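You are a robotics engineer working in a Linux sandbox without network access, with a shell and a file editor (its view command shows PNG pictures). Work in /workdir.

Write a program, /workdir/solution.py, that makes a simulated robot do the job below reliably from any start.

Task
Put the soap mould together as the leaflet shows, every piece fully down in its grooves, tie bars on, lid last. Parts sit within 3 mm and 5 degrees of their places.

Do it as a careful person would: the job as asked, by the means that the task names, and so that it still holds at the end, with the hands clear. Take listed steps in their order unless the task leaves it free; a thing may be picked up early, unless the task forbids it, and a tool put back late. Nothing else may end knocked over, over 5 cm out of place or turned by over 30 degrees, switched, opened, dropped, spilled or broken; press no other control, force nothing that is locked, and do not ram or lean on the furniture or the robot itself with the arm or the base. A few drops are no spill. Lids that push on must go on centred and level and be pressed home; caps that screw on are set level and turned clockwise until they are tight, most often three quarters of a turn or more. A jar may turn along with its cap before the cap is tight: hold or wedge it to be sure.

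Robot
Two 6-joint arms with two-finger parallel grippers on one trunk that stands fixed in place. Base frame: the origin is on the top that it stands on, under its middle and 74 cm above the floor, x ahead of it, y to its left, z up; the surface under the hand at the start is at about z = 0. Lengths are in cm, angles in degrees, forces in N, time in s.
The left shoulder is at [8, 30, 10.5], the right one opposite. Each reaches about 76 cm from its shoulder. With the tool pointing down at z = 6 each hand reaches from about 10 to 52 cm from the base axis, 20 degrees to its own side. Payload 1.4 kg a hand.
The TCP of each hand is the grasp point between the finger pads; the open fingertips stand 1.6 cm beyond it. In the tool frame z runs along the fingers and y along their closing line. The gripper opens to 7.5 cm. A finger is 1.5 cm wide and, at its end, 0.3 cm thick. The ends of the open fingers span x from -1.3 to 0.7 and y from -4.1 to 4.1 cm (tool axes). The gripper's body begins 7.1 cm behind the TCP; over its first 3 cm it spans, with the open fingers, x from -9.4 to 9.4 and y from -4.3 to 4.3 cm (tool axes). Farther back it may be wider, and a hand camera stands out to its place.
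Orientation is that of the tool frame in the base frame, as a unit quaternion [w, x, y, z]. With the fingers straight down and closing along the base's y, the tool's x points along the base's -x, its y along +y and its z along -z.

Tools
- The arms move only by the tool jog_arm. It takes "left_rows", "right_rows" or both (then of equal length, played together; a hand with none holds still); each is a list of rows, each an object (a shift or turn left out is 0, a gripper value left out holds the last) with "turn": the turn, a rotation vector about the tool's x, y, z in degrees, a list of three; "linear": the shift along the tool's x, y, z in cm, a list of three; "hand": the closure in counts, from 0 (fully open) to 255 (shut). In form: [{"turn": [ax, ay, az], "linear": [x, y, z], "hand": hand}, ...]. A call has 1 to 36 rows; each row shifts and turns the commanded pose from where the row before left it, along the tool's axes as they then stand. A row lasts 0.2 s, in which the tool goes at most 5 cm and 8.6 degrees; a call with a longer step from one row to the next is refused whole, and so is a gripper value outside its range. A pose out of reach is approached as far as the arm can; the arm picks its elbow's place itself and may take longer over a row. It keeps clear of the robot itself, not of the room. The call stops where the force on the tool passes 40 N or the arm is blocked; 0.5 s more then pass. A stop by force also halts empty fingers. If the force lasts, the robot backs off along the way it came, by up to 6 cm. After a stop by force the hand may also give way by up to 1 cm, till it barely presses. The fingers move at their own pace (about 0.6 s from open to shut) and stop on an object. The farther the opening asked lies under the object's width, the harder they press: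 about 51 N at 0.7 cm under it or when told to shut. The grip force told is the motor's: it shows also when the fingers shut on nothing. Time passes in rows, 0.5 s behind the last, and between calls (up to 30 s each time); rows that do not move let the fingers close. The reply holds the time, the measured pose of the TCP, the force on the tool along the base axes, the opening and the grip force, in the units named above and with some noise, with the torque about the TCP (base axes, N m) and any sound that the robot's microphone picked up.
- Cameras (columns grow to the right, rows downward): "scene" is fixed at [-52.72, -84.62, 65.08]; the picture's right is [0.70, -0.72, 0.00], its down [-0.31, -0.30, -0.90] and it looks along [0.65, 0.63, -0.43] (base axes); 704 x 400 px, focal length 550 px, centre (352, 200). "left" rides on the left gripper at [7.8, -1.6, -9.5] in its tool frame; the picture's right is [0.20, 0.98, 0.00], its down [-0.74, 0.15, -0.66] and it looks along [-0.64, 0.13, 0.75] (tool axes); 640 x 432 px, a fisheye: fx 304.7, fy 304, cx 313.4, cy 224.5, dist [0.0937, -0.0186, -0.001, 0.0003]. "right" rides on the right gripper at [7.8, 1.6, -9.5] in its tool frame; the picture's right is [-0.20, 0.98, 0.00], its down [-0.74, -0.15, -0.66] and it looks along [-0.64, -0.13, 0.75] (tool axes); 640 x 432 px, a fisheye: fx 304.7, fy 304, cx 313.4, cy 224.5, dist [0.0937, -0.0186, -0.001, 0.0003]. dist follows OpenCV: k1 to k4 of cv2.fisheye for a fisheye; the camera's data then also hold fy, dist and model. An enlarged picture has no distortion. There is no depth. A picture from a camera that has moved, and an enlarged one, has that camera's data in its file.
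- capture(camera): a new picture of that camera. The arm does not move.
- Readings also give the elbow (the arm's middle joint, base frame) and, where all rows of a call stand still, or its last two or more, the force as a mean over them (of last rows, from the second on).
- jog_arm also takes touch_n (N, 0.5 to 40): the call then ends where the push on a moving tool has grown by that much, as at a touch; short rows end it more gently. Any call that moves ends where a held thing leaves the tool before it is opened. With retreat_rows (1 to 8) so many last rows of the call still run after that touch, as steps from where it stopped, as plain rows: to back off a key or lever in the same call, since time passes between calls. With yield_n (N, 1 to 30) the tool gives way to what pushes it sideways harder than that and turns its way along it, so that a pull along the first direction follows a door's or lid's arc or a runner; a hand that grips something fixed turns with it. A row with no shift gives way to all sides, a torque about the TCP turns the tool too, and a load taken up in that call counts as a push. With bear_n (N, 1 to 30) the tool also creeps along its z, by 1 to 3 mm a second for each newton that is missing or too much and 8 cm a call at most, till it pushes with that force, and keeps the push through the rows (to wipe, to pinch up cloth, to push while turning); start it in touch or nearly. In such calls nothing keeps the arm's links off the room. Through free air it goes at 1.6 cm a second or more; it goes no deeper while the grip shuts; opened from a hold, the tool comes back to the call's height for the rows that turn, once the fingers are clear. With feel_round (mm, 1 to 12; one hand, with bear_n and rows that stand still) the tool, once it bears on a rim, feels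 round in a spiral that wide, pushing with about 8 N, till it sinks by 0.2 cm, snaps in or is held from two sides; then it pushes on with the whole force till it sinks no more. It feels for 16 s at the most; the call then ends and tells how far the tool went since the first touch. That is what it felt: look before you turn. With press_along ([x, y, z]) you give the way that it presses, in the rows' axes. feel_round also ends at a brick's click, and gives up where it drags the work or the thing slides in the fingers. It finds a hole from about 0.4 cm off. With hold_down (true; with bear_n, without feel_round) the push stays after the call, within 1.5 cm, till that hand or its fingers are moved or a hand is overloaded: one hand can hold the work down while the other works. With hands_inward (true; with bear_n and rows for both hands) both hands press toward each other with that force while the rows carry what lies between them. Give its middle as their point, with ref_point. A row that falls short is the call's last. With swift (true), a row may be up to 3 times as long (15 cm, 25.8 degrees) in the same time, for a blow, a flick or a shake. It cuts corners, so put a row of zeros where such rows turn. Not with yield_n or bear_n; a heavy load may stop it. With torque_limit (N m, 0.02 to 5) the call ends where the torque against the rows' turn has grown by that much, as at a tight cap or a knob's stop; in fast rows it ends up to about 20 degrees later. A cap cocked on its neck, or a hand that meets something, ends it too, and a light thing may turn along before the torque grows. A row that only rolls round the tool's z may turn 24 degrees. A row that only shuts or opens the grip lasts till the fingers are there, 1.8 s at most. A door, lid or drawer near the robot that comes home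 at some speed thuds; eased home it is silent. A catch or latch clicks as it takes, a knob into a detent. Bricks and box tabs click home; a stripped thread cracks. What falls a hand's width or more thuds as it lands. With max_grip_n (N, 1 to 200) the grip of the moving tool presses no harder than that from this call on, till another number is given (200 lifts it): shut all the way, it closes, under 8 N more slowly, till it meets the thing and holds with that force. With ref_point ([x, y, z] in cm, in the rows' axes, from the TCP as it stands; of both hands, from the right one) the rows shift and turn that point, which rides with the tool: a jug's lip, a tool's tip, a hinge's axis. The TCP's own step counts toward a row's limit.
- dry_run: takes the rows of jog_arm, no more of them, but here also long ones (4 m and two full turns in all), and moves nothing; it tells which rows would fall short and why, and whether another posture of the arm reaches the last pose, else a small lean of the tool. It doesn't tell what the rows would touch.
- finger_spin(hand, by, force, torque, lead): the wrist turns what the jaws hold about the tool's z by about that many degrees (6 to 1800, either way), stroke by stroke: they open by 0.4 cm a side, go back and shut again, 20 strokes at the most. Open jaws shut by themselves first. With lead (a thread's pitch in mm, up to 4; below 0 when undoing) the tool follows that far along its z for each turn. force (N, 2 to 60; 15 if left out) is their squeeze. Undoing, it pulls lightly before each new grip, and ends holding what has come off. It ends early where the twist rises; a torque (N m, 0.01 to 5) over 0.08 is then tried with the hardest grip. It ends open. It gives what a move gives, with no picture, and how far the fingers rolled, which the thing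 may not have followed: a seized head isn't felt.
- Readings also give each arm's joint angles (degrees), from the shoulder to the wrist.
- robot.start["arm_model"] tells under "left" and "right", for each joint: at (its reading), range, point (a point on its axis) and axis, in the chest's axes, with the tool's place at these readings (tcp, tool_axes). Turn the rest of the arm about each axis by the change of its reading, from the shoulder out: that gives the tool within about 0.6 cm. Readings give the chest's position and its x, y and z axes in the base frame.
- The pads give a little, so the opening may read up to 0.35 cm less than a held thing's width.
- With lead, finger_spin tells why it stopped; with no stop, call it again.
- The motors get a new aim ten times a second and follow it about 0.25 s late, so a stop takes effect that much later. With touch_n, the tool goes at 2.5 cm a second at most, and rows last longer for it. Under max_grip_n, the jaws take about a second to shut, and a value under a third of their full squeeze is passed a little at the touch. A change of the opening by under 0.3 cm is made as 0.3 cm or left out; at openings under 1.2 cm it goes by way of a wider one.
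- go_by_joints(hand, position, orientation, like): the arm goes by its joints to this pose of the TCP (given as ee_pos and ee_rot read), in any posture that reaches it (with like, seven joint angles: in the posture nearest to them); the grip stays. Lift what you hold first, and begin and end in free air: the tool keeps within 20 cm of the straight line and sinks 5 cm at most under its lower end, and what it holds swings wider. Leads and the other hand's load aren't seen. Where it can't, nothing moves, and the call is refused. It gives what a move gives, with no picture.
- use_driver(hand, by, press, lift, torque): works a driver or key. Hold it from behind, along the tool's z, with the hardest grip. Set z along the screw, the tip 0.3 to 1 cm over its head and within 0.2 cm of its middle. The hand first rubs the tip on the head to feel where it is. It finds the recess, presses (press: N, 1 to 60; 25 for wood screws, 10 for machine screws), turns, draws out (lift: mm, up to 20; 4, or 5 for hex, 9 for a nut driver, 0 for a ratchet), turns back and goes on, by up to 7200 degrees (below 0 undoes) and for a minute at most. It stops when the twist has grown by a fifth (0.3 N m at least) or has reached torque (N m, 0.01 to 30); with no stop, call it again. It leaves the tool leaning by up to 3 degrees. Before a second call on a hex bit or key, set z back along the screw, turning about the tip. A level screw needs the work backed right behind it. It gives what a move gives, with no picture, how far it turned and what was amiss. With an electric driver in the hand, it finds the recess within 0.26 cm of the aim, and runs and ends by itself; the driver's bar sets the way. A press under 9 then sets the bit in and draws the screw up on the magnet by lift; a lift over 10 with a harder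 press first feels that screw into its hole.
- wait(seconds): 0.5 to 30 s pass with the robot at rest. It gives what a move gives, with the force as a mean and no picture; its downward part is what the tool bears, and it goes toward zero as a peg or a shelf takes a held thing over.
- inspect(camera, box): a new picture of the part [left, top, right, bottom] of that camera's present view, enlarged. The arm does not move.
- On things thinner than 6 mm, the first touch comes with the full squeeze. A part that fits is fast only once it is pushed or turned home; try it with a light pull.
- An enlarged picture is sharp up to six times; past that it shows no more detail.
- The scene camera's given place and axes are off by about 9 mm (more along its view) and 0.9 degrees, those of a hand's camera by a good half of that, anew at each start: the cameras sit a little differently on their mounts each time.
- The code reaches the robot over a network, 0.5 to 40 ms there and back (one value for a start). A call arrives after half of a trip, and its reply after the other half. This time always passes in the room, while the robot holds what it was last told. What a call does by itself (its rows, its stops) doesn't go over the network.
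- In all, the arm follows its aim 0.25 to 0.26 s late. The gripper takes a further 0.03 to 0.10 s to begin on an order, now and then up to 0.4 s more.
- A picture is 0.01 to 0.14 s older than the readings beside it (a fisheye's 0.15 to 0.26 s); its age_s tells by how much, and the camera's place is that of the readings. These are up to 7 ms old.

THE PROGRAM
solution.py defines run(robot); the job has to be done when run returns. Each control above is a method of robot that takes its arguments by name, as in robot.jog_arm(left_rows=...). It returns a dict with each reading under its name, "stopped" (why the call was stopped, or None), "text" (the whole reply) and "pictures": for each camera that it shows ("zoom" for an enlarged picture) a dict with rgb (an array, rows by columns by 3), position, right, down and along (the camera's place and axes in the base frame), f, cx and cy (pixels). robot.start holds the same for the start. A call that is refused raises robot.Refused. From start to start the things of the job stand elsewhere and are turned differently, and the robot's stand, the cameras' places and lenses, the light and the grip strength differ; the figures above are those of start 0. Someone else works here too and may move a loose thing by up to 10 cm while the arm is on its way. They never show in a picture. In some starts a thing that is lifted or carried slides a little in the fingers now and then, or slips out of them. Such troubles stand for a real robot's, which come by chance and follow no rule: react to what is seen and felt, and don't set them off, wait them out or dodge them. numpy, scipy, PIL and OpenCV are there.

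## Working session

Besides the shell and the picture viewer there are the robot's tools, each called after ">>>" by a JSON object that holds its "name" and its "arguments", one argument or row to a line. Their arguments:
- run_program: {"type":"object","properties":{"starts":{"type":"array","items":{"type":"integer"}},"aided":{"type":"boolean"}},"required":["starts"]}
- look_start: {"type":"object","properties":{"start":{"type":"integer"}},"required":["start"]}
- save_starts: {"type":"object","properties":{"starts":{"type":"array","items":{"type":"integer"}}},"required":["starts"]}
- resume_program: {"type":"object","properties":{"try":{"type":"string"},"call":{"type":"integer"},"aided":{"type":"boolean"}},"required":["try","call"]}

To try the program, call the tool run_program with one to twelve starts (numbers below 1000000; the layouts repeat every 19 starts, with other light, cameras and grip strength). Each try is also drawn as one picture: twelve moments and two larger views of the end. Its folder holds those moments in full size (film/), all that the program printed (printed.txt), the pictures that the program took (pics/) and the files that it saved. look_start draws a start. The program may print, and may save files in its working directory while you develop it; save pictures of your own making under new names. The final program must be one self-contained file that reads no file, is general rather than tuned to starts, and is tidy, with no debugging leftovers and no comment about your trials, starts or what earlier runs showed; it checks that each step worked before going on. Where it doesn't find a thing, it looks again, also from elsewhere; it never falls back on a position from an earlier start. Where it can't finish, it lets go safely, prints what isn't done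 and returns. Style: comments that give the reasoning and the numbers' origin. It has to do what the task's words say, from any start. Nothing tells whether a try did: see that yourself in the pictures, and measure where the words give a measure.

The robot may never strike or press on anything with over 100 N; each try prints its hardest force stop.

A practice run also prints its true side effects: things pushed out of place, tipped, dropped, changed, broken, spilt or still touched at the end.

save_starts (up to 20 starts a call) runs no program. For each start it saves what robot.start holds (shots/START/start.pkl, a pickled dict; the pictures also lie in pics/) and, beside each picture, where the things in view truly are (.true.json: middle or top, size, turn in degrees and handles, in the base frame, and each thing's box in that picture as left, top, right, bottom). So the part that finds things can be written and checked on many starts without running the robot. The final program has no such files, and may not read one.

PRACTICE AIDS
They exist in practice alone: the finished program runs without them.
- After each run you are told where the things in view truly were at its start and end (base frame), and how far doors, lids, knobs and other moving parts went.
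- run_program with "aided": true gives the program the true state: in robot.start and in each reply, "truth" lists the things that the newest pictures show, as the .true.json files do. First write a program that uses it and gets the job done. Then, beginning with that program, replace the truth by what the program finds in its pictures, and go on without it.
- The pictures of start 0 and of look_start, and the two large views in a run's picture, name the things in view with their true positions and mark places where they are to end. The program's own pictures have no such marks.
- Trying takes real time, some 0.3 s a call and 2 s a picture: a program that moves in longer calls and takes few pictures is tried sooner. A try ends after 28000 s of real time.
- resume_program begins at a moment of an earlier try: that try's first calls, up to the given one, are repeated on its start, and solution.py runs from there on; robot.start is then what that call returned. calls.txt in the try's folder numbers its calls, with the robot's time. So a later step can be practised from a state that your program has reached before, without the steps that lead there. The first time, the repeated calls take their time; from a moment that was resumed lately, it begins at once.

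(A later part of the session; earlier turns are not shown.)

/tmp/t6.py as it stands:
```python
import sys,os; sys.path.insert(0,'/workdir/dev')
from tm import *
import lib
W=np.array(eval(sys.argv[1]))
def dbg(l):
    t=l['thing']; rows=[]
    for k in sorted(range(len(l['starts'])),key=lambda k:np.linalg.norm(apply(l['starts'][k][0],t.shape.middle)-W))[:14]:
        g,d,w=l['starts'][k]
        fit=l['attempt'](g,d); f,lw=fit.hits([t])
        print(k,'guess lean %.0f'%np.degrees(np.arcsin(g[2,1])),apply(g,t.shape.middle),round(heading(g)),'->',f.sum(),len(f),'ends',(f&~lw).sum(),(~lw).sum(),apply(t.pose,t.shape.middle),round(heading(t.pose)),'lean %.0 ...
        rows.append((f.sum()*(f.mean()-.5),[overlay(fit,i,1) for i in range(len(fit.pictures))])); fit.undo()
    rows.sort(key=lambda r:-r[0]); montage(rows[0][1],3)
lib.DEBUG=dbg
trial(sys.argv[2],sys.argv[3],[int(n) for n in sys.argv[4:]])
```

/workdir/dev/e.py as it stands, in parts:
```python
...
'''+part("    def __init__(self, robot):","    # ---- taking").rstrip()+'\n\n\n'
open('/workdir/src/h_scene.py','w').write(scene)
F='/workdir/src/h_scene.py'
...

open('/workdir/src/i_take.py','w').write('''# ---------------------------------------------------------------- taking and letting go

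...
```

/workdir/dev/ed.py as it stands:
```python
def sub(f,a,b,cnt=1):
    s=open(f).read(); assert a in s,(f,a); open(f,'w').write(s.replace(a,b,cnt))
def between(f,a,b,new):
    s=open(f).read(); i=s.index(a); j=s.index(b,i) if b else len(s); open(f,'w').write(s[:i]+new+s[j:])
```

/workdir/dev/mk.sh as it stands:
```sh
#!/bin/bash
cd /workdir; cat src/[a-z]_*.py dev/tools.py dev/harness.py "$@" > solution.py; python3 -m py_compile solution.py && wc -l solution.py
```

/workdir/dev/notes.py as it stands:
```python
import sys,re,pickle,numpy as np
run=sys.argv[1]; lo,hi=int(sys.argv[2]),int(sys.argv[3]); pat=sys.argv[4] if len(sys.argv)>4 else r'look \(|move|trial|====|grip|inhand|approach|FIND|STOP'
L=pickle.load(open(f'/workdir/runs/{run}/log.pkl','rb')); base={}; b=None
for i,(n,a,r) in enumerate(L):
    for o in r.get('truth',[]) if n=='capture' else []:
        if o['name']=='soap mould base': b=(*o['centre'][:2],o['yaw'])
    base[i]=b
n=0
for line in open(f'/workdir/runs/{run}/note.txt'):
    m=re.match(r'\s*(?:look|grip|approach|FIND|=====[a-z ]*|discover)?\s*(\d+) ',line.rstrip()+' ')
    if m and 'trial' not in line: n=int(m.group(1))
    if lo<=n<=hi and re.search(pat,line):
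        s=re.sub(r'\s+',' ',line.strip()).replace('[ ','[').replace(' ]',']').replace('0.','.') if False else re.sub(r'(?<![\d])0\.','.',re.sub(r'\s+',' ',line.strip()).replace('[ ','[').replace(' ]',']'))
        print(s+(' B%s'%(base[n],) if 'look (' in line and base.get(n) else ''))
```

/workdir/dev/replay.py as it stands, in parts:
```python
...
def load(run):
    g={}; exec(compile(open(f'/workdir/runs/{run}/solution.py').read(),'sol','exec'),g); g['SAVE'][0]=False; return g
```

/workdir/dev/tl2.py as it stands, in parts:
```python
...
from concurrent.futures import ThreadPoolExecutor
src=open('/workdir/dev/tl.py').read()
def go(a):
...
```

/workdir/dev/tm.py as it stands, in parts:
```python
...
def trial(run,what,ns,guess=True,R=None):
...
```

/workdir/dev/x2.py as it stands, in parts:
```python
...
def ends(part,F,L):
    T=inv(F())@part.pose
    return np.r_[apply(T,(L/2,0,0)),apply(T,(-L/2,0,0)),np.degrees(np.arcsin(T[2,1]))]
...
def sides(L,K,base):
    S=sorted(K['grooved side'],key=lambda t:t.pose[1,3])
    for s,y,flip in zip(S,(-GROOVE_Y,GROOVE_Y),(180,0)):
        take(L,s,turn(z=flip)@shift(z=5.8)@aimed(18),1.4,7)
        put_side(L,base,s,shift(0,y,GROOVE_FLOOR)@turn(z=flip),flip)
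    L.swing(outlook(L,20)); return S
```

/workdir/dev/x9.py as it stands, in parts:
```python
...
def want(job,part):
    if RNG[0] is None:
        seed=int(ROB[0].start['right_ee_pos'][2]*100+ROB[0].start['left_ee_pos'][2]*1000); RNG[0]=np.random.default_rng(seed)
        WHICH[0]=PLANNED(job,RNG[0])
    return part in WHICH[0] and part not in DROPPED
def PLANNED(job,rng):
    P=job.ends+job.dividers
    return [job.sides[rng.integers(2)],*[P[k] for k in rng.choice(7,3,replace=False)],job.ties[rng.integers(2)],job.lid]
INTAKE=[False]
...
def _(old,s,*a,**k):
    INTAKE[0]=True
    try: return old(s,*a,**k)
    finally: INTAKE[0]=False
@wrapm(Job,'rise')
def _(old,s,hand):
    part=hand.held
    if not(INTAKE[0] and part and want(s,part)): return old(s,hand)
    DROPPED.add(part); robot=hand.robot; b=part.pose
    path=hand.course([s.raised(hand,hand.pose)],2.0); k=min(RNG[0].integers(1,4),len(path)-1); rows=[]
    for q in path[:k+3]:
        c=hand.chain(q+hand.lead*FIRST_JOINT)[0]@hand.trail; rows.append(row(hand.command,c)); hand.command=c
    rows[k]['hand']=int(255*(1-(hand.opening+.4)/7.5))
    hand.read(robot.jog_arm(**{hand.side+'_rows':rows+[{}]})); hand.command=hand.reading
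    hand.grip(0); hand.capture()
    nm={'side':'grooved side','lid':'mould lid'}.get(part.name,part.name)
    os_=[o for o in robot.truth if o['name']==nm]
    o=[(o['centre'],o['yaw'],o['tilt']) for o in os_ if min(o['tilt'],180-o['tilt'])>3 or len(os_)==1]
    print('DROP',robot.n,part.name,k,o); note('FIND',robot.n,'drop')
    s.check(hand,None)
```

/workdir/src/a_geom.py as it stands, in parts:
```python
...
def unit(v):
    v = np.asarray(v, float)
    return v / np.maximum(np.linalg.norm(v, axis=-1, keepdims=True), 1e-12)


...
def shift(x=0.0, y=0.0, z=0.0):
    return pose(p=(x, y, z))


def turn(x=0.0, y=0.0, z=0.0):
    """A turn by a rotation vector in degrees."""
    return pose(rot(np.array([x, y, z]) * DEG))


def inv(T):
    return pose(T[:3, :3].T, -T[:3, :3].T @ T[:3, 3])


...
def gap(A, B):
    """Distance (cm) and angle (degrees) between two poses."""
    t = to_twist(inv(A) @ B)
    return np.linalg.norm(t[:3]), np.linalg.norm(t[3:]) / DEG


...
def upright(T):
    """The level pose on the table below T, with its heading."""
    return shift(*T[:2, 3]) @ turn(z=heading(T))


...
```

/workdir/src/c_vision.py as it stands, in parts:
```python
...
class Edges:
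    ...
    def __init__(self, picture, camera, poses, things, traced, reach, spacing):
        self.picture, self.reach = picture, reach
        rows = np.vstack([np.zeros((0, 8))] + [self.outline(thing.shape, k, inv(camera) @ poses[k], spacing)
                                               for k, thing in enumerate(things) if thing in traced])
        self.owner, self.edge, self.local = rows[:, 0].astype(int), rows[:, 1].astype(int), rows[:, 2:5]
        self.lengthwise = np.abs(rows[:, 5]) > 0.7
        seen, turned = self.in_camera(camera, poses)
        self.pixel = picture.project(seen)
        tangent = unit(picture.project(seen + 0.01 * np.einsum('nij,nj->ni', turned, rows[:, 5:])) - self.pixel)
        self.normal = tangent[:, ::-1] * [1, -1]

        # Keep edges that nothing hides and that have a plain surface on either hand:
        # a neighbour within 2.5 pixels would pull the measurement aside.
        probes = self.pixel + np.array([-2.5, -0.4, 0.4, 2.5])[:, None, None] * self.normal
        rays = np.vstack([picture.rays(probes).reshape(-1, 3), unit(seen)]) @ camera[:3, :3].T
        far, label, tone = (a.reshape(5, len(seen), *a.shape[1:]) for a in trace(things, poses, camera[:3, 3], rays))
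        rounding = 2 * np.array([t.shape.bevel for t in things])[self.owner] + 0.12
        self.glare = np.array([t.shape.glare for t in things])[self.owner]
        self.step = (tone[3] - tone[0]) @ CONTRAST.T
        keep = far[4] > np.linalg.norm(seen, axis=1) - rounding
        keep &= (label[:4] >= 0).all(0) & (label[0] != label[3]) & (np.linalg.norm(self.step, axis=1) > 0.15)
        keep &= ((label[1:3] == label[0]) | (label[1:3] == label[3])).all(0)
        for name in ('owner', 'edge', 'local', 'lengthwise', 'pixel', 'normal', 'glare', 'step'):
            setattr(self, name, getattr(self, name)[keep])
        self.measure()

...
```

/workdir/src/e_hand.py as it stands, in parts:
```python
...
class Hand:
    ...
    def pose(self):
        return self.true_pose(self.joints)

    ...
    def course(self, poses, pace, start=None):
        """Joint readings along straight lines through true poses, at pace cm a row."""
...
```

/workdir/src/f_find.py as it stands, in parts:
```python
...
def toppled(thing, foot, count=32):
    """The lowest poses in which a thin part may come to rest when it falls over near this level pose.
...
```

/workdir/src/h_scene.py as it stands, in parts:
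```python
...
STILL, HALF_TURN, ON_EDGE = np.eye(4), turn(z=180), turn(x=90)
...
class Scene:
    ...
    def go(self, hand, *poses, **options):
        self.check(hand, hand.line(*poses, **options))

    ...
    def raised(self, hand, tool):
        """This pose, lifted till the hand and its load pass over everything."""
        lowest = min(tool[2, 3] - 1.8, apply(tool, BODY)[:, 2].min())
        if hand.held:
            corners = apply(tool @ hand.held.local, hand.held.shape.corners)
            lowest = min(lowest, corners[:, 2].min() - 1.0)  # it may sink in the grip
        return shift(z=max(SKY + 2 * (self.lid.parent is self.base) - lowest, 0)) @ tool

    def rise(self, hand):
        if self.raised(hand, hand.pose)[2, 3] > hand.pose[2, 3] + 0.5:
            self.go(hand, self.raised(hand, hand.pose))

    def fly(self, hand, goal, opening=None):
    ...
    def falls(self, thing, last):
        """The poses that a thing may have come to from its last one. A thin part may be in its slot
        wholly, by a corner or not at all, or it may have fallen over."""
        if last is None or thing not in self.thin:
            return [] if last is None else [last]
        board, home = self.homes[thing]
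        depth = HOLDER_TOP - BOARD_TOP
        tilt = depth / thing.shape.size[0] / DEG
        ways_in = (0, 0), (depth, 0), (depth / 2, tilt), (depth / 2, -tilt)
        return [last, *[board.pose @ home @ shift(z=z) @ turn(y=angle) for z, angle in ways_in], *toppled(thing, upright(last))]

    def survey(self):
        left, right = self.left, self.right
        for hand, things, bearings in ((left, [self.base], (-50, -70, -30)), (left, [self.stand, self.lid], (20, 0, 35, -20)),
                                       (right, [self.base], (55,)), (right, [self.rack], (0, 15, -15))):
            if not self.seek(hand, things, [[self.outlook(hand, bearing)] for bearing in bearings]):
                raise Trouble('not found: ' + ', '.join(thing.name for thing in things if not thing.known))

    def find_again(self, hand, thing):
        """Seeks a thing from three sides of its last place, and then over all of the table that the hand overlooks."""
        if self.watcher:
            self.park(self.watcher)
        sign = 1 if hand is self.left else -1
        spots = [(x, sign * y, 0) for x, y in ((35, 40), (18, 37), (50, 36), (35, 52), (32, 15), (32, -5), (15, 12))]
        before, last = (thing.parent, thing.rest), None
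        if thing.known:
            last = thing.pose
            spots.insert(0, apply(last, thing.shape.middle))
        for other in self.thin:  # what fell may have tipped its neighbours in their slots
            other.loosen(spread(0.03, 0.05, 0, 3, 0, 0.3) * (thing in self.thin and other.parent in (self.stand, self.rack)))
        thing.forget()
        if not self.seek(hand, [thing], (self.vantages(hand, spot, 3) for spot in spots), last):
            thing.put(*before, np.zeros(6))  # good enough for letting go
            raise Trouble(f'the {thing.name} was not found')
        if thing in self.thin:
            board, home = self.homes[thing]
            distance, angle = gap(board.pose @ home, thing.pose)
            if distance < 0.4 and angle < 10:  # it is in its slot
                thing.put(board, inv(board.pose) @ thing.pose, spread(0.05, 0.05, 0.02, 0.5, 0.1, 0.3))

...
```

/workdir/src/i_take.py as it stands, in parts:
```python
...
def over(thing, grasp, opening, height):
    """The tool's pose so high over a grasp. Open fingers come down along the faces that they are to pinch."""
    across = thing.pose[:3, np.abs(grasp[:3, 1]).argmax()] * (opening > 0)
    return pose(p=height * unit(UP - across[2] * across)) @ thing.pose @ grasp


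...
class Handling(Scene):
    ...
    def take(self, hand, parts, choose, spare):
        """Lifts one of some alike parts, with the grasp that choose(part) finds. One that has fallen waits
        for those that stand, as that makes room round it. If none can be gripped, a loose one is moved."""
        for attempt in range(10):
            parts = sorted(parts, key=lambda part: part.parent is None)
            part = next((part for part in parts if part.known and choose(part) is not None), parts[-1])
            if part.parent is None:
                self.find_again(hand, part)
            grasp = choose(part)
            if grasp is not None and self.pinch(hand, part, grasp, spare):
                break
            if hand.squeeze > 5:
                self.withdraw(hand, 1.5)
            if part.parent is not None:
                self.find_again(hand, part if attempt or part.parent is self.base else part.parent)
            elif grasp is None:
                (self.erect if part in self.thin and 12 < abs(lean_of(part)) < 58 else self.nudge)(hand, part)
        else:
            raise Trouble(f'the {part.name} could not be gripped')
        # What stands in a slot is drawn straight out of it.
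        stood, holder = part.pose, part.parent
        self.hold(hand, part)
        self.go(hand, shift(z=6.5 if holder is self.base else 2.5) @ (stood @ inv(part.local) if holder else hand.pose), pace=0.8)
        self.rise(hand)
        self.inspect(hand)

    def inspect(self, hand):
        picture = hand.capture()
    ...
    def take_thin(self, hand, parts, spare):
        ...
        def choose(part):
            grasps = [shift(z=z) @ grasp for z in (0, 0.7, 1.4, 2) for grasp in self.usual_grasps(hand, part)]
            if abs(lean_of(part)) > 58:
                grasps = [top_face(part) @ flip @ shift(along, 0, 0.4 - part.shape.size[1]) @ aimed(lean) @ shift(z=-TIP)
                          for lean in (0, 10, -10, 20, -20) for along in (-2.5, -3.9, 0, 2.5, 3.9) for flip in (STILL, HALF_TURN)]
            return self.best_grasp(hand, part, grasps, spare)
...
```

View /workdir/pics/m.png

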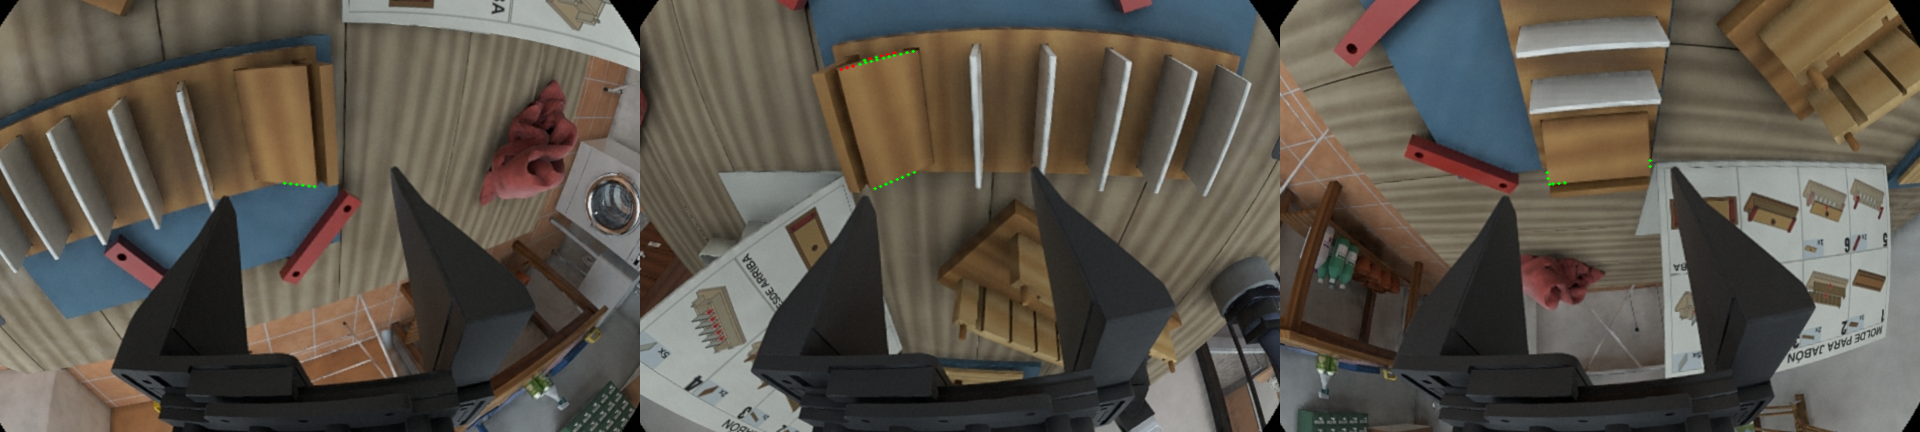

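```bash
cd /workdir && python3 - <<'E'
import sys; sys.path.insert(0,'/workdir/dev')
from ed import *
C='/workdir/src/c_vision.py'
sub(C,"""        keep &= (label[:4] >= 0).all(0) & (label[0] != label[3]) & (np.linalg.norm(self.step, axis=1) > 0.15)
""","""        keep &= (label[:4] >= 0).all(0) & (label[0] != label[3])
        # A fallen end board lies on its own kind of wood, and shows only by the light that it catches.
        fallen = np.array([t.parent is None for t in things])[self.owner] & (self.glare > 0.5)
        keep &= fallen | (np.linalg.norm(self.step, axis=1) > 0.15)
""")
E
cd dev; cat > /tmp/cases.py <<'E'
import sys; sys.path.insert(0,'/workdir/dev')
from tm import *
C=[('031_start1','ends:0',(154,156,158)),('031_start1','ends:0',(169,171,173)),('031_start1','ends:0',(224,226,228)),('031_start1','ends:0',(234,236,238)),('031_start1','ends:0',(257,259,261)),('027_start14','ends:1',(168,170,173)),('031_start6','ends:0',(154,156,158)),('031_start2','ends:1',(316,318,320))]
for c in C[int(sys.argv[1])::2]:
    try: trial(*c)
    except KeyError as e: print(c,'key',e)
E
(OMP_NUM_THREADS=1 python3 /tmp/cases.py 0 & OMP_NUM_THREADS=1 python3 /tmp/cases.py 1; wait) 2>&1 | cut -c1-170
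```

```text
031_start1 ends:0 (169, 171, 173) at [ 47.53 -21.84   4.64] err [ 0.03 -0.04 -0.06] tilt 48/51 unrest 0.30 17s
031_start1 ends:0 (154, 156, 158) at [ 47.54 -21.83   4.64] err [ 0.04 -0.03 -0.06] tilt 50/51 unrest 0.28 20s
031_start1 ends:0 (234, 236, 238) at [ 47.12 -21.84   5.02] err [ 0.02 -0.04 -0.08] tilt 35/36 unrest 1.32 17s
031_start1 ends:0 (224, 226, 228) at [ 47.1  -21.87   5.04] err [ 0.   -0.07 -0.06] tilt 35/36 unrest 1.31 16s
027_start14 ends:1 (168, 170, 173) at [ 47.6  -18.28   3.49] err [ 0.    0.02 -0.01] tilt 91/90 unrest 0.04 17s
('031_start2', 'ends:1', (316, 318, 320)) key 316
031_start1 ends:0 (257, 259, 261) NONE
031_start6 ends:0 (154, 156, 158) at [ 46.23 -22.63   5.16] err [-0.07 -0.03 -0.04] tilt 10/11 unrest 0.09 19s
```

```bash
cd /workdir/dev && rm -f ../pics/m.png; OMP_NUM_THREADS=1 python3 /tmp/t6.py "(48.5,-21.2,5.0)" 031_start1 ends:0 257 259 261 2>&1 | grep -v Warn | cut -c1-170
```

```text
93 guess lean 0 [ 48.5 -21.    6. ] 74 -> 66 255 ends 13 83 [ 50.14 -22.06   6.6 ] 80 lean 1 unrest inf chi2 10.5 merit 0.0
50 guess lean 9 [ 47.46 -21.22   5.52] 94 -> 44 197 ends 29 80 [ 47.5  -21.24   5.48] 94 lean 11 unrest 0.01 chi2 7.4 merit 0.0
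51 guess lean 9 [ 47.46 -21.22   5.52] 94 -> 83 155 ends 42 69 [ 48.31 -21.04   5.05] 94 lean 22 unrest 0.39 chi2 13.0 merit 0.0
66 guess lean -9 [ 47.52 -21.21   5.95] 94 -> 40 235 ends 20 83 [ 47.83 -21.44   6.07] 93 lean -7 unrest -0.05 chi2 24.1 merit 0.0
67 guess lean -9 [ 47.52 -21.21   5.95] 94 -> 62 232 ends 26 79 [ 46.39 -21.53   5.91] 95 lean -19 unrest 0.80 chi2 14.3 merit 0.0
89 guess lean 0 [ 49.5 -21.    6. ] -86 -> 80 211 ends 14 76 [ 51.87 -19.93   5.48] -90 lean -2 unrest 0.43 chi2 11.3 merit 0.0
72 guess lean 0 [ 49.58 -21.07   5.99] 94 -> 58 265 ends 14 85 [ 49.63 -21.2    6.  ] 93 lean 1 unrest -0.01 chi2 4.8 merit 0.0
73 guess lean 0 [ 49.58 -21.07   5.99] 94 -> 67 266 ends 13 87 [ 50.13 -20.69   6.34] 96 lean 9 unrest 0.02 chi2 13.3 merit 0.0
24 guess lean 90 [ 48.38 -21.15   3.48] 94 -> 53 127 ends 8 50 [ 48.61 -21.09   3.52] 93 lean 90 unrest -0.03 chi2 14.9 merit 0.0
25 guess lean 90 [ 48.38 -21.15   3.48] 94 -> 56 134 ends 14 53 [ 49.34 -21.19   3.84] 93 lean 89 unrest -0.26 chi2 11.1 merit 0.0
8 guess lean 0 [ 47.02 -21.74   5.14] 94 -> 32 210 ends 18 81 [ 46.93 -21.54   5.16] 94 lean -0 unrest 0.02 chi2 4.0 merit 0.0
9 guess lean 0 [ 47.02 -21.74   5.14] 94 -> 38 152 ends 15 49 [ 46.2  -21.01   4.11] 96 lean -7 unrest 0.69 chi2 23.6 merit 0.0
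22 guess lean -90 [ 48.98 -21.11   3.48] 94 -> 47 150 ends 9 53 [ 48.96 -21.08   3.4 ] 94 lean -89 unrest 0.13 chi2 2.6 merit 0.0
23 guess lean -90 [ 48.98 -21.11   3.48] 94 -> 60 201 ends 17 58 [ 49.71 -20.86   3.57] 94 lean -82 unrest 0.36 chi2 12.7 merit 0.0
031_start1 ends:0 [257, 259, 261] NONE
```

View /workdir/pics/m.png

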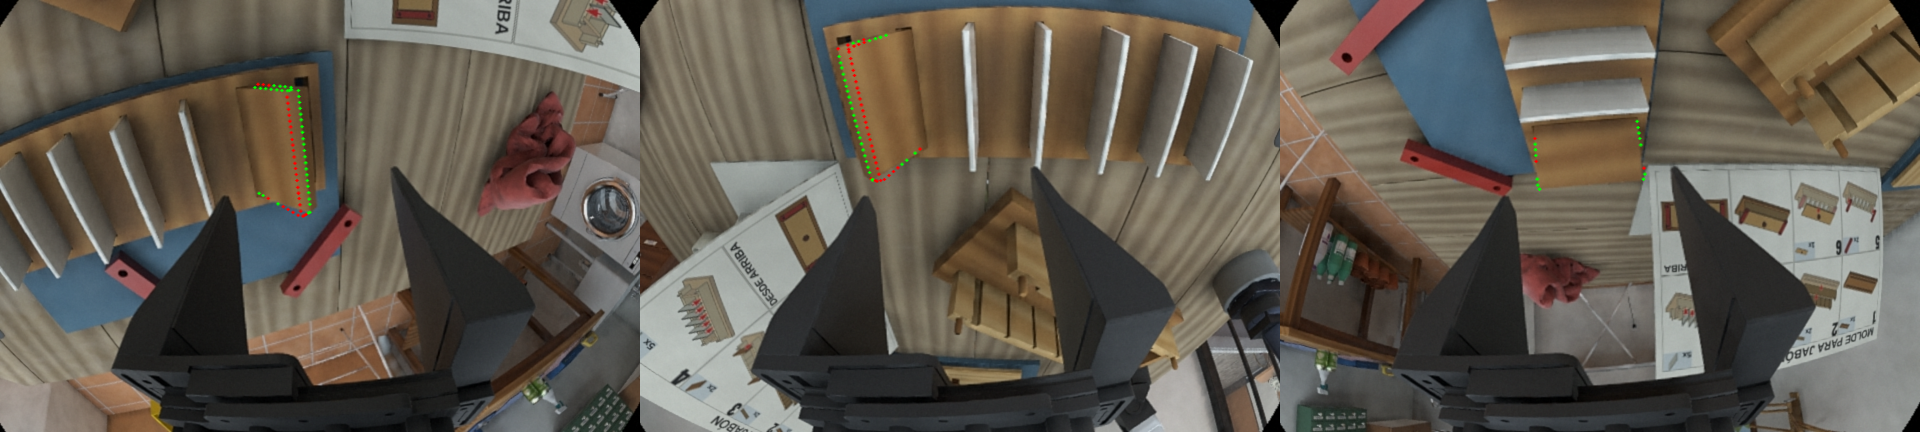

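```bash
cd /workdir && python3 - <<'E'
import sys; sys.path.insert(0,'/workdir/dev')
from ed import *
H='/workdir/src/h_scene.py'; I='/workdir/src/i_take.py'; X='/workdir/dev/x9.py'
sub(H,'''A thin part may be in its slot
        wholly, by a corner or not at all, or it may have fallen over."""''','''A thin part may stand in its slot
        or on it, be caught in it by a corner or by an edge, or have fallen over."""''')
between(H,"        ways_in = (0, 0)","    def survey","""        ways_in = [STILL, shift(z=depth), *[way for sign in (-1, 1) for way in (
            shift(z=depth / 2) @ turn(y=sign * tilt), shift(z=depth - 0.6) @ turn(x=sign * 18), shift(z=depth - 0.4) @ turn(x=sign * 36))]]
        return [last, *[board.pose @ home @ way for way in ways_in], *toppled(thing, upright(last))]

""")
sub(H,'''            distance, angle = gap(board.pose @ home, thing.pose)
            if distance < 0.4 and angle < 10:  # it is in its slot
''','''            off = inv(board.pose @ home) @ thing.pose
            if np.abs(off[1:3, 3]).max() < 0.4 and gap(STILL, off)[1] < 10:  # it is in its slot
''')
sub(I,"for lean in (0, 10, -10, 20, -20) for along","for lean in (0, 10, -10, 20, -20, 35, -35) for along")
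sub(I,'''        self.rise(hand)
        self.inspect(hand)

    def inspect''','''        self.rise(hand, inward=3 * (holder is self.rack))
        self.inspect(hand)

    def inspect''')
sub(H,'''    def rise(self, hand):
        if self.raised(hand, hand.pose)[2, 3] > hand.pose[2, 3] + 0.5:
            self.go(hand, self.raised(hand, hand.pose))
''','''    def rise(self, hand, inward=0):
        """Beyond 39 cm from the arm's foot the wrist can't keep its lean while rising, unless it also comes inward."""
        out = (hand.pose[:3, 3] - hand.points[0]) * (1, 1, 0)
        goal = pose(p=-np.clip(np.linalg.norm(out) - 39, 0, inward) * unit(out)) @ self.raised(hand, hand.pose)
        if goal[2, 3] > hand.pose[2, 3] + 0.5:
            self.go(hand, goal)
''')
sub(X,'''def _(old,s,hand):
    part=hand.held
    if not(INTAKE[0] and part and want(s,part)): return old(s,hand)''','''def _(old,s,hand,inward=0):
    part=hand.held
    if not(INTAKE[0] and part and want(s,part)): return old(s,hand,inward)
    out=(hand.pose[:3,3]-hand.points[0])*(1,1,0); goal=pose(p=-np.clip(np.linalg.norm(out)-39,0,inward)*unit(out))@s.raised(hand,hand.pose)''')
sub(X,"hand.course([s.raised(hand,hand.pose)],2.0)","hand.course([goal],2.0)")
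sub(X,"    return [job.sides[rng.integers(2)],*[P[k] for k in rng.choice(7,3,replace=False)],job.ties[rng.integers(2)],job.lid]","    return [*job.sides,job.ends[1],*[P[k] for k in rng.choice([0,2,3,4,5,6],2,replace=False)],job.ties[rng.integers(2)]]")
sub(X,"k=min(RNG[0].integers(1,4),len(path)-1)","k=min(RNG[0].integers(1,4)+(part in s.sides),len(path)-1)")
E
dev/mk.sh dev/x9.py; python3 dev/notes.py 031_start2 15 32 'approach|FIND|found|look|grip' | cut -c1-140
```

```text
2260 solution.py
look 15 right .90 561 inn [.07 -.05 .1 .01 -.05 .04] chi 3.3
look 17 right .89 557 inn [-. .04 .03 .03 -.14 -.] chi 2.6
approach 20 base False [.04 -.47 -.99 .43 .39 -.15] grasp [. 6.6 3.2] 180
FIND 20 base
look 23 right .84 128 inn [.1 .12 -.04 .23 .2 -.28] chi 3.0
look 25 right .88 313 inn [-.07 -.13 .11 -.14 .08 -.09] chi 2.8
look 27 right .84 574 inn [.03 -.08 .02 -.14 .03 -.02] chi 2.9
found [-.01 -. -.01 .05 -.32 .24] cpu 4
look 31 right .96 521 inn [-.04 -.05 .01 -.11 .05 .01] chi 2.5
```

>>> {"name": "run_program", "arguments": {
  "starts": [3,6,2,8],
  "aided": true
}}

```text
start 3: the program ran to its end; ended at 1191 s after 750 calls; force stops 0; side effects: none; picture: runs/032_start3/film.png
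truly, at the start (base frame, cm): soap mould base middle [25.8, 6.7, 1.3], turned -31.0 degrees; grooved side middle [39.3, 54.1, 6.0], turned 8.0 degrees; grooved side middle [40.1, 48.6, 6.0], turned -172.0 degrees; mould lid middle [40.3, 37.6, 3.4], turned -1.0 degrees; end board middle [50.0, -20.7, 4.4], turned 1.0 degrees; end board middle [45.4, -20.8, 4.4], turned 1.0 degrees; divider middle [40.8, -20.9, 4.2], turned 1.0 degrees; divider middle [36.2, -21.0, 4.2], turned 1.0 degrees; divider middle [31.6, -21.1, 4.2], turned 1.0 degrees; divider middle [27.0, -21.2, 4.2], turned 1.0 degrees; divider middle [22.4, -21.3, 4.2], turned 1.0 degrees; tie bar middle [26.2, -38.3, 2.0], turned 41.0 degrees; tie bar middle [42.1, -35.5, 2.2], turned -120.0 degrees; soap mould dividers board middle [36.1, -26.0, 1.5], turned -89.0 degrees; soap mould sides board middle [40.7, 44.2, 1.5], turned -82.0 degrees; leaflet middle [64.5, 7.0, 13.3], turned -90.0 degrees
truly, at the end (base frame, cm): soap mould base middle [25.8, 6.7, 1.3], turned -31.0 degrees; grooved side middle [28.3, 10.9, 5.8], turned -31.0 degrees; grooved side middle [23.2, 2.5, 5.8], turned 149.0 degrees; mould lid middle [25.7, 6.7, 10.2], turned -31.0 degrees; end board middle [14.1, 13.6, 5.6], turned -31.0 degrees; tie bar middle [12.5, 14.5, 9.4], turned 149.0 degrees; tie bar middle [38.9, -1.1, 9.4], turned -32.0 degrees; soap mould dividers board middle [36.0, -26.0, 1.5], turned -89.0 degrees; soap mould sides board middle [40.7, 44.2, 1.5], turned -82.0 degrees
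DROP 26 side 3 []
Trying again: the side slipped out
FIND 27 33 side True lean -1 err [-0.05 -0.18  0.16] tilt 1/0
DROP 77 side 2 []
Trying again: the side slipped out
FIND 78 84 side True lean 0 err [-0.05  0.06  0.14] tilt 0/0
DROP 174 end board 3 []
Trying again: the end board slipped out
FIND 175 181 end board False lean 1 err [ 0.07 -0.03 -0.01] tilt 1/0
FIND 181 187 end board False lean 0 err [ 0.08 -0.03 -0.02] tilt 0/0
DROP 250 divider 1 []
Trying again: the divider slipped out
FIND 251 257 divider False lean -0 err [ 0.03  0.04 -0.03] tilt 0/1
DROP 420 divider 3 [([43.2, -22.4, 3.2], -85.0, 90)]
Trying again: the divider slipped out
FIND 421 427 divider False lean -90 err [ 0.08 -0.    0.02] tilt 90/90
FIND 428 434 divider False lean -0 err [ 0.04  0.05 -0.1 ] tilt 0/0
FIND 484 491 divider False lean -90 err [ 0.08 -0.01  0.02] tilt 90/90
PASS_OVER 503
PASS_OVER 517
DROP 590 tie bar 2 [([24.4, -40.3, 1.7], 53.0, 11)]
Trying again: the tie bar slipped out
FIND 591 597 tie bar False lean 8 err [ 0.07  0.02 -0.06] tilt 10/11
The soap mould is put together.
B(26,7,-30) s+53 s+53 e++39 e++77 d++69 d++55 d++48 d++77 d++83 t+75 t+38

start 6: the program ran to its end; ended at 716 s after 303 calls; force stops 1, the hardest at 40 N; side effects: none; picture: runs/032_start6/film.png
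truly, at the start (base frame, cm): soap mould base middle [30.6, 1.1, 1.3], turned -4.0 degrees; grooved side middle [40.4, 55.0, 6.0], turned -6.0 degrees; grooved side middle [39.8, 49.5, 6.0], turned 174.0 degrees; mould lid middle [35.8, 34.0, 3.4], turned -34.0 degrees; end board middle [50.9, -22.4, 4.4], turned 0.0 degrees; end board middle [46.3, -22.3, 4.4], turned 0.0 degrees; divider middle [41.7, -22.3, 4.2], turned 0.0 degrees; divider middle [37.1, -22.3, 4.2], turned 0.0 degrees; divider middle [32.5, -22.2, 4.2], turned 0.0 degrees; divider middle [27.9, -22.2, 4.2], turned 0.0 degrees; divider middle [23.3, -22.1, 4.2], turned 0.0 degrees; tie bar middle [33.3, -36.2, 2.2], turned -20.0 degrees; tie bar middle [50.2, -40.3, 0.8], turned -85.0 degrees; soap mould dividers board middle [36.8, -27.3, 1.5], turned -90.0 degrees; soap mould sides board middle [39.3, 45.0, 1.5], turned -96.0 degrees; leaflet middle [64.5, 7.0, 13.3], turned -90.0 degrees
truly, at the end (base frame, cm): soap mould base middle [26.9, 6.1, 1.3], turned -35.0 degrees; grooved side middle [40.4, 55.4, 6.0], turned -6.0 degrees; grooved side middle [38.1, 52.5, 6.0], turned 174.0 degrees; mould lid middle [35.8, 34.0, 3.4], turned -34.0 degrees; end board middle [50.9, -22.4, 4.4], turned 0.0 degrees; end board middle [46.3, -22.3, 4.4], turned 0.0 degrees; divider middle [41.7, -22.3, 4.2], turned 0.0 degrees; divider middle [37.1, -22.3, 4.2], turned 0.0 degrees; divider middle [32.5, -22.2, 4.2], turned 0.0 degrees; divider middle [27.9, -22.2, 4.2], turned 0.0 degrees; divider middle [23.3, -22.1, 4.2], turned 0.0 degrees; tie bar middle [33.3, -36.2, 2.2], turned -20.0 degrees; tie bar middle [50.2, -40.3, 0.8], turned -85.0 degrees; soap mould dividers board middle [36.8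, -27.3, 1.5], turned -90.0 degrees; soap mould sides board middle [39.3, 45.0, 1.5], turned -96.0 degrees
DROP 52 side 2 [([40.5, 55.4, 6.0], -6.0, 7), ([39.7, 52.1, 6.1], 174.0, 41)]
Trying again: the side slipped out
FIND 53 59 side False lean 42 err [-0.01  0.07  0.1 ] tilt 42/41
FIND 59 65 side False lean 41 err [-0.03  0.06  0.09] tilt 41/41
ERECT 65
FIND 77 85 side False lean 41 err [-0.09 -0.01  0.11] tilt 41/41
ERECT 85
FIND 97 105 side False lean 41 err [-0.06  0.02  0.13] tilt 41/41
ERECT 105
FIND 117 125 side False lean 41 err [-0.13  0.03  0.13] tilt 41/41
ERECT 125
FIND 137 145 side False lean 46 err [-0.08  0.19 -0.15] tilt 46/42
ERECT 145
FIND 157 165 side False lean 45 err [-0.1  -0.01  0.  ] tilt 45/45
ERECT 165
FIND 178 186 side False lean 45 err [-0.1  -0.07 -0.02] tilt 45/45
ERECT 186
FIND 198 206 side False lean 45 err [-0.1  -0.07  0.  ] tilt 45/45
ERECT 206
FIND 218 226 side False lean 45 err [ 0.01 -0.09 -0.08] tilt 45/45
ERECT 226
STOPPED 239 stopped in row 3 (left hand): the force on the tool passed its limit at 40 N (the readings are from after the stop); the commanded pose is now the measured one
Trying again: the left arm was stopped (stopped in row 3 (left hand): the force on the tool passed its limit at 40 N (the readings are from after the stop); the commanded pose is now the measured one)
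Stopped, because the stand was not found. Not done: side, side, clearing the left hand, end board, end board, divider, divider, divider, divider, divider, tie bar, tie bar, clearing the right hand, lid, clearing the left hand, clearing the right hand
B(26,7,-35)

start 2: the program ran to its end; ended at 1250 s after 778 calls; force stops 0; side effects: none; picture: runs/032_start2/film.png
truly, at the start (base frame, cm): soap mould base middle [32.5, 2.8, 1.3], turned 157.0 degrees; grooved side middle [34.3, 46.0, 6.0], turned 3.0 degrees; grooved side middle [34.6, 40.6, 6.0], turned -177.0 degrees; mould lid middle [35.2, 30.3, 3.4], turned 3.0 degrees; end board middle [50.5, -26.5, 4.4], turned 0.0 degrees; end board middle [45.9, -26.5, 4.4], turned 0.0 degrees; divider middle [41.3, -26.5, 4.2], turned 0.0 degrees; divider middle [36.7, -26.5, 4.2], turned 0.0 degrees; divider middle [32.1, -26.5, 4.2], turned 0.0 degrees; divider middle [27.5, -26.5, 4.2], turned 0.0 degrees; divider middle [22.9, -26.5, 4.2], turned 0.0 degrees; tie bar middle [22.1, -41.6, 2.2], turned -13.0 degrees; tie bar middle [55.9, -32.4, 1.1], turned 91.0 degrees; soap mould dividers board middle [36.5, -31.5, 1.5], turned -90.0 degrees; soap mould sides board middle [34.9, 36.1, 1.5], turned -87.0 degrees; leaflet middle [64.5, 2.0, 13.3], turned -90.0 degrees
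truly, at the end (base frame, cm): soap mould base middle [29.4, 4.2, 1.3], turned 150.0 degrees; grooved side middle [31.9, 8.4, 5.8], turned -30.0 degrees; grooved side middle [26.9, -0.1, 5.8], turned 150.0 degrees; mould lid middle [29.3, 4.2, 10.2], turned -30.0 degrees; tie bar middle [16.2, 11.9, 9.4], turned 149.0 degrees; tie bar middle [42.6, -3.5, 9.4], turned -31.0 degrees; soap mould sides board middle [34.9, 36.1, 1.5], turned -87.0 degrees; soap mould dividers board middle [36.4, -31.5, 1.5], turned -90.0 degrees
FIND 20 27 base False lean 0 
DROP 63 side 2 []
Trying again: the side slipped out
FIND 64 70 side True lean 0 err [0.03 0.06 0.07] tilt 0/0
DROP 115 side 4 []
Trying again: the side slipped out
FIND 116 122 side True lean 0 err [0.05 0.04 0.09] tilt 0/0
DROP 225 end board 1 [([46.5, -26.6, 3.5], 23.0, 90)]
Trying again: the end board slipped out
FIND 226 232 end board False lean -89 err [-0.01 -0.06 -0.03] tilt 89/90
FIND 232 238 end board False lean -90 err [-0.01  0.01 -0.11] tilt 90/90
PASS_OVER 250
PASS_OVER 264
DROP 314 divider 1 []
Trying again: the divider slipped out
FIND 315 321 divider False lean -0 err [ 0.04  0.04 -0.09] tilt 0/0
DROP 335 divider 2 [([27.3, -26.6, 4.9], -1.0, 11)]
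Trying again: the divider slipped out
FIND 336 342 divider False lean -4 err [ 0.06 -0.    0.02] tilt 10/11
SLID 361 divider [ 0.37 -0.01 -0.55 -0.1  -4.35  0.01]
FIND 490 497 divider False lean 0 err [ 0.01  0.02 -0.05] tilt 0/0
FIND 545 552 divider False lean -4 err [ 0.05 -0.   -0.04] tilt 11/11
DROP 622 tie bar 3 [([55.9, -32.4, 1.1], 91.0, 90)]
Trying again: the tie bar slipped out
PUT_BACK 684
FIND 691 698 tie bar False lean 1 err [ 0.07  0.04 -0.08] tilt 1/0
The soap mould is put together.
B(28,4,-30) s+51 s+61 e++46 e++89 d++84 d++46 d++60 d++55 d++55 t+65 t+59

start 8: the program ran to its end; ended at 321 s after 150 calls; force stops 0; side effects: none; picture: runs/032_start8/film.png
truly, at the start (base frame, cm): soap mould base middle [26.7, 0.3, 1.3], turned -174.0 degrees; grooved side middle [37.0, 52.3, 6.0], turned -1.0 degrees; grooved side middle [36.9, 46.8, 6.0], turned 179.0 degrees; mould lid middle [34.6, 27.7, 3.2], turned 146.0 degrees; end board middle [50.5, -21.5, 4.4], turned 0.0 degrees; end board middle [45.9, -21.5, 4.4], turned 0.0 degrees; divider middle [41.3, -21.5, 4.2], turned 0.0 degrees; divider middle [36.7, -21.5, 4.2], turned 0.0 degrees; divider middle [32.1, -21.5, 4.2], turned 0.0 degrees; divider middle [27.5, -21.5, 4.2], turned 0.0 degrees; divider middle [22.9, -21.5, 4.2], turned 0.0 degrees; tie bar middle [40.1, -36.8, 2.2], turned -88.0 degrees; tie bar middle [20.4, -34.0, 2.2], turned 120.0 degrees; soap mould dividers board middle [36.5, -26.5, 1.5], turned -90.0 degrees; soap mould sides board middle [36.9, 42.3, 1.5], turned -91.0 degrees; leaflet middle [64.5, 7.0, 13.3], turned -90.0 degrees
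truly, at the end (base frame, cm): soap mould base middle [28.3, 4.7, 1.3], turned 149.0 degrees; grooved side middle [36.4, 60.1, 0.7], turned -2.0 degrees; grooved side middle [25.7, 0.5, 5.8], turned 148.0 degrees; mould lid middle [34.6, 27.7, 3.2], turned 146.0 degrees; end board middle [50.5, -21.5, 4.4], turned 0.0 degrees; end board middle [45.9, -21.5, 4.4], turned 0.0 degrees; divider middle [41.3, -21.5, 4.2], turned 0.0 degrees; divider middle [36.7, -21.5, 4.2], turned 0.0 degrees; divider middle [32.1, -21.5, 4.2], turned 0.0 degrees; divider middle [27.5, -21.5, 4.2], turned 0.0 degrees; divider middle [22.9, -21.5, 4.2], turned 0.0 degrees; tie bar middle [40.1, -36.8, 2.2], turned -88.0 degrees; tie bar middle [20.4, -34.0, 2.2], turned 120.0 degrees; soap mould sides board middle [36.9, 42.3, 1.5], turned -91.0 degrees; soap mould dividers board middle [36.5, -26.5, 1.5], turned -90.0 degrees
DROP 55 side 2 []
Trying again: the side slipped out
FIND 56 62 side True lean -0 err [0.25 0.03 0.04] tilt 0/0
DROP 109 side 4 [([36.4, 60.1, 0.7], -2.0, 90)]
Trying again: the side slipped out
FIND 110 116 side False lean -88 err [0.13 0.05 0.07] tilt 88/90
FIND 116 122 side False lean -89 err [ 0.2   0.11 -0.01] tilt 89/90
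STOPPED 123 stopped in row 7 (left hand): the arm was blocked; the commanded pose is now the measured one
Trying again: the left arm was stopped (stopped in row 7 (left hand): the arm was blocked; the commanded pose is now the measured one)
FIND 123 129 side False lean -89 err [0.18 0.08 0.02] tilt 89/90
STOPPED 130 stopped in row 6 (left hand): the arm was blocked; the commanded pose is now the measured one
Trying again: the left arm was stopped (stopped in row 6 (left hand): the arm was blocked; the commanded pose is now the measured one)
FIND 130 136 side False lean -89 err [0.16 0.1  0.04] tilt 89/90
STOPPED 137 stopped in row 6 (left hand): the arm was blocked; the commanded pose is now the measured one
Trying again: the left arm was stopped (stopped in row 6 (left hand): the arm was blocked; the commanded pose is now the measured one)
FIND 137 143 side False lean -89 err [0.15 0.11 0.07] tilt 89/90
STOPPED 144 stopped in row 6 (left hand): the arm was blocked; the commanded pose is now the measured one
Trying again: the left arm was stopped (stopped in row 6 (left hand): the arm was blocked; the commanded pose is now the measured one)
Stopped, because the side could not be put in. Not done: side, clearing the left hand, end board, end board, divider, divider, divider, divider, divider, tie bar, tie bar, clearing the right hand, lid, clearing the left hand, clearing the right hand
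B(28,5,-31) s+53
```

```bash
cd /workdir; cat > dev/raw.py <<'E'
import sys,pickle,numpy as np
run,lo,hi,side=sys.argv[1],int(sys.argv[2]),int(sys.argv[3]),sys.argv[4]
L=pickle.load(open(f'/workdir/runs/{run}/log.pkl','rb'))
for j in range(lo,hi+1):
    n,k,r=L[j]
    if n=='jog_arm': print(j,{a[:5]:(len(b) if isinstance(b,list) else b) for a,b in k.items()},r[side+'_ee_pos'],'F',r[side+'_wrist_force'],'w',r[side+'_width'],'q',[round(x) for i,x in enumerate(r[side+'_joint angles']) if i!=2],(r['stopped'] or '')[:50])
E
python3 dev/raw.py 032_start6 66 77 left; python3 dev/notes.py 032_start6 65 100 'best|approach|discover' | cut -c1-140; python3 dev/raw.py 032_start6 227 241 left; echo; python3 dev/raw.py 032_start8 119 124 left;  python3 dev/notes.py 032_start8 116 124 'best|approach|discover' | cut -c1-140; echo; python3 dev/raw.py 032_start2 12 20 right
```

```text
66 {'left_': 6} [40.23, 53.2, 18.67] F [-2.3, -2.3, -0.5] w 0.0 q [-35, 32, 49, 86, 78, -40] 
67 {'left_': 2} [40.37, 53.25, 18.72] F [-0.2, -0.8, -1.1] w 0.0 q [-36, 32, 49, 86, 77, -40] 
69 {'left_': 4} [40.22, 53.32, 14.17] F [2.2, 1.2, 1.3] w 0.0 q [-36, 28, 64, 74, 77, -40] 
71 {'left_': 5} [40.13, 53.28, 10.88] F [1.3, 0.2, 1.0] w 0.0 q [-36, 26, 76, 65, 77, -40] 
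73 {'left_': 5} [40.16, 53.18, 10.34] F [0.8, 2.1, 3.1] w 0.0 q [-36, 25, 78, 62, 77, -39] 
74 {'left_': 20, 'bear_': 2} [41.08, 48.08, 6.79] F [1.6, 2.5, 0.3] w 0.0 q [-29, 22, 91, 52, 78, -33] 
75 {'left_': 3} [42.62, 47.67, 3.12] F [-0.4, -0.3, 1.4] w 0.0 q [-28, 25, 96, 43, 78, -31] 
76 {'left_': 6} [42.64, 47.65, 3.11] F [-0.7, -0.5, 1.5] w 0.0 q [-28, 25, 96, 43, 78, -31] 
77 {'left_': 4} [44.03, 47.48, 4.91] F [-2.1, -0.6, -1.0] w 0.0 q [-26, 25, 91, 46, 79, -30] 
discover 65 side True [40.79 49.58 2.75] 174 [-. .66 .75]
best 65 side [] of 4 lean 41
best 65 side [1] of 6 lean 41
approach 72 side True [-.01 .01 -.15 -.01 -.1 -.21] grasp [-.12 2.1 9.06] -13
best 77 side [] of 4 lean -6
best 77 side [] of 4 lean 41
discover 85 side True [40.98 49.8 2.76] 174 [-. .66 .75]
best 85 side [] of 4 lean 41
best 85 side [1] of 6 lean 41
approach 92 side True [.02 -.01 -.21 .01 -.21 -.11] grasp [-.11 2.1 9.06] -14
best 97 side [] of 4 lean -6
best 97 side [] of 4 lean 41
227 {'left_': 10} [39.1, 53.68, 18.26] F [1.4, 1.0, 0.6] w 0.0 q [-37, 28, 55, 83, 76, -42] 
228 {'left_': 2} [38.84, 53.69, 18.35] F [0.4, 0.6, 0.1] w 0.0 q [-37, 28, 56, 83, 76, -42] 
230 {'left_': 4} [38.47, 53.66, 14.09] F [2.3, 1.3, 1.5] w 0.0 q [-38, 25, 70, 72, 76, -42] 
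232 {'left_': 5} [38.64, 53.87, 10.48] F [0.9, 1.0, 1.2] w 0.0 q [-38, 24, 79, 64, 76, -42] 
234 {'left_': 5} [38.92, 53.74, 10.05] F [0.9, 0.8, 1.9] w 0.0 q [-38, 24, 80, 62, 76, -41] 
235 {'left_': 21, 'bear_': 2} [39.98, 47.94, 6.49] F [1.1, 1.7, 0.3] w 0.0 q [-30, 20, 94, 52, 77, -34] 
236 {'left_': 3} [41.68, 47.59, 2.93] F [-3.3, -0.4, 6.4] w 0.0 q [-28, 24, 97, 43, 77, -32] 
237 {'left_': 6} [41.68, 47.59, 2.93] F [-2.2, 0.5, 4.7] w 0.0 q [-28, 24, 97, 43, 77, -32] 
238 {'left_': 5} [43.4, 47.13, 4.25] F [-1.7, -0.1, 0.4] w 0.0 q [-26, 25, 92, 46, 78, -30] 
239 {'left_': 6} [44.55, 46.76, 2.97] F [-2.0, -0.3, 0.3] w 0.0 q [-25, 27, 92, 43, 78, -29] stopped in row 3 (left hand): the force on the too
240 {'left_': 7} [44.84, 46.6, 12.07] F [-0.3, -0.3, -1.1] w 0.0 q [-25, 26, 73, 64, 78, -28] 
241 {'left_': 2} [45.05, 46.46, 12.76] F [-3.3, -1.5, -2.0] w 0.0 q [-25, 26, 71, 65, 78, -27] 

119 {'left_': 17} [36.02, 60.56, 15.77] F [0.6, 0.5, 0.2] w 7.49 q [-40, 30, 59, 83, 90, -82] 
121 {'left_': 12} [23.78, 60.75, 18.73] F [1.3, 0.2, 1.7] w 7.49 q [-54, 6, 85, 66, 93, -38] 
123 {'left_': 7} [31.03, 60.03, 14.3] F [-1.0, -0.9, -0.3] w 7.49 q [-48, 33, 57, 87, 84, -46] stopped in row 7 (left hand): the arm was blocked;
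124 {'left_': 9} [33.86, 57.82, 16.3] F [-0.2, -0.4, 0.2] w 7.49 q [-45, 30, 57, 83, 91, 3] 
discover 116 side True [35.13 55.58 .67] -2 [. -1. .03]
best 116 side [0] of 70 lean -88
discover 122 side True [35.16 55.53 .68] -2 [. -1. .02]
best 122 side [2] of 70 lean -89
best 123 side [2] of 70 lean -89

12 {'right': 3} [34.27, 8.26, 10.87] F [-2.2, -2.4, -0.5] w 3.24 q [48, 49, 39, 87, 88, 75] 
14 {'right': 3} [34.9, 9.15, 7.17] F [0.7, 2.0, 0.6] w 3.24 q [48, 56, 35, 86, 88, 74] 
16 {'right': 5} [34.38, 8.68, 4.5] F [2.1, 1.8, 5.3] w 3.24 q [48, 56, 40, 84, 88, 74] 
18 {'right': 5} [34.46, 8.8, 4.44] F [1.4, -0.3, 8.5] w 3.2 q [48, 57, 40, 84, 88, 74] 
19 {'right': 5} [34.51, 8.9, 4.33] F [1.2, -0.3, 12.0] w 3.28 q [48, 56, 40, 83, 88, 74] 
20 {'right': 2} [34.46, 8.84, 4.44] F [1.8, 1.4, 7.6] w 3.24 q [48, 56, 41, 82, 88, 74] 
```

```bash
cd /workdir && rm -f pics/m.png; ls runs/032_start6/o0[67]*.jpg; python3 - <<'E'
import cv2,numpy as np,glob
f=sorted(glob.glob('/workdir/runs/032_start6/o0[67]*.jpg'))
ims=[cv2.imread(x)[:,:947] for x in f if 66<int(x[-7:-4])<77][-2:]
cv2.imwrite('/workdir/pics/m.png',np.hstack(ims))
E
```

```text
runs/032_start6/o061.jpg
runs/032_start6/o063.jpg
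runs/032_start6/o065.jpg
runs/032_start6/o068.jpg
runs/032_start6/o070.jpg
runs/032_start6/o072.jpg
```

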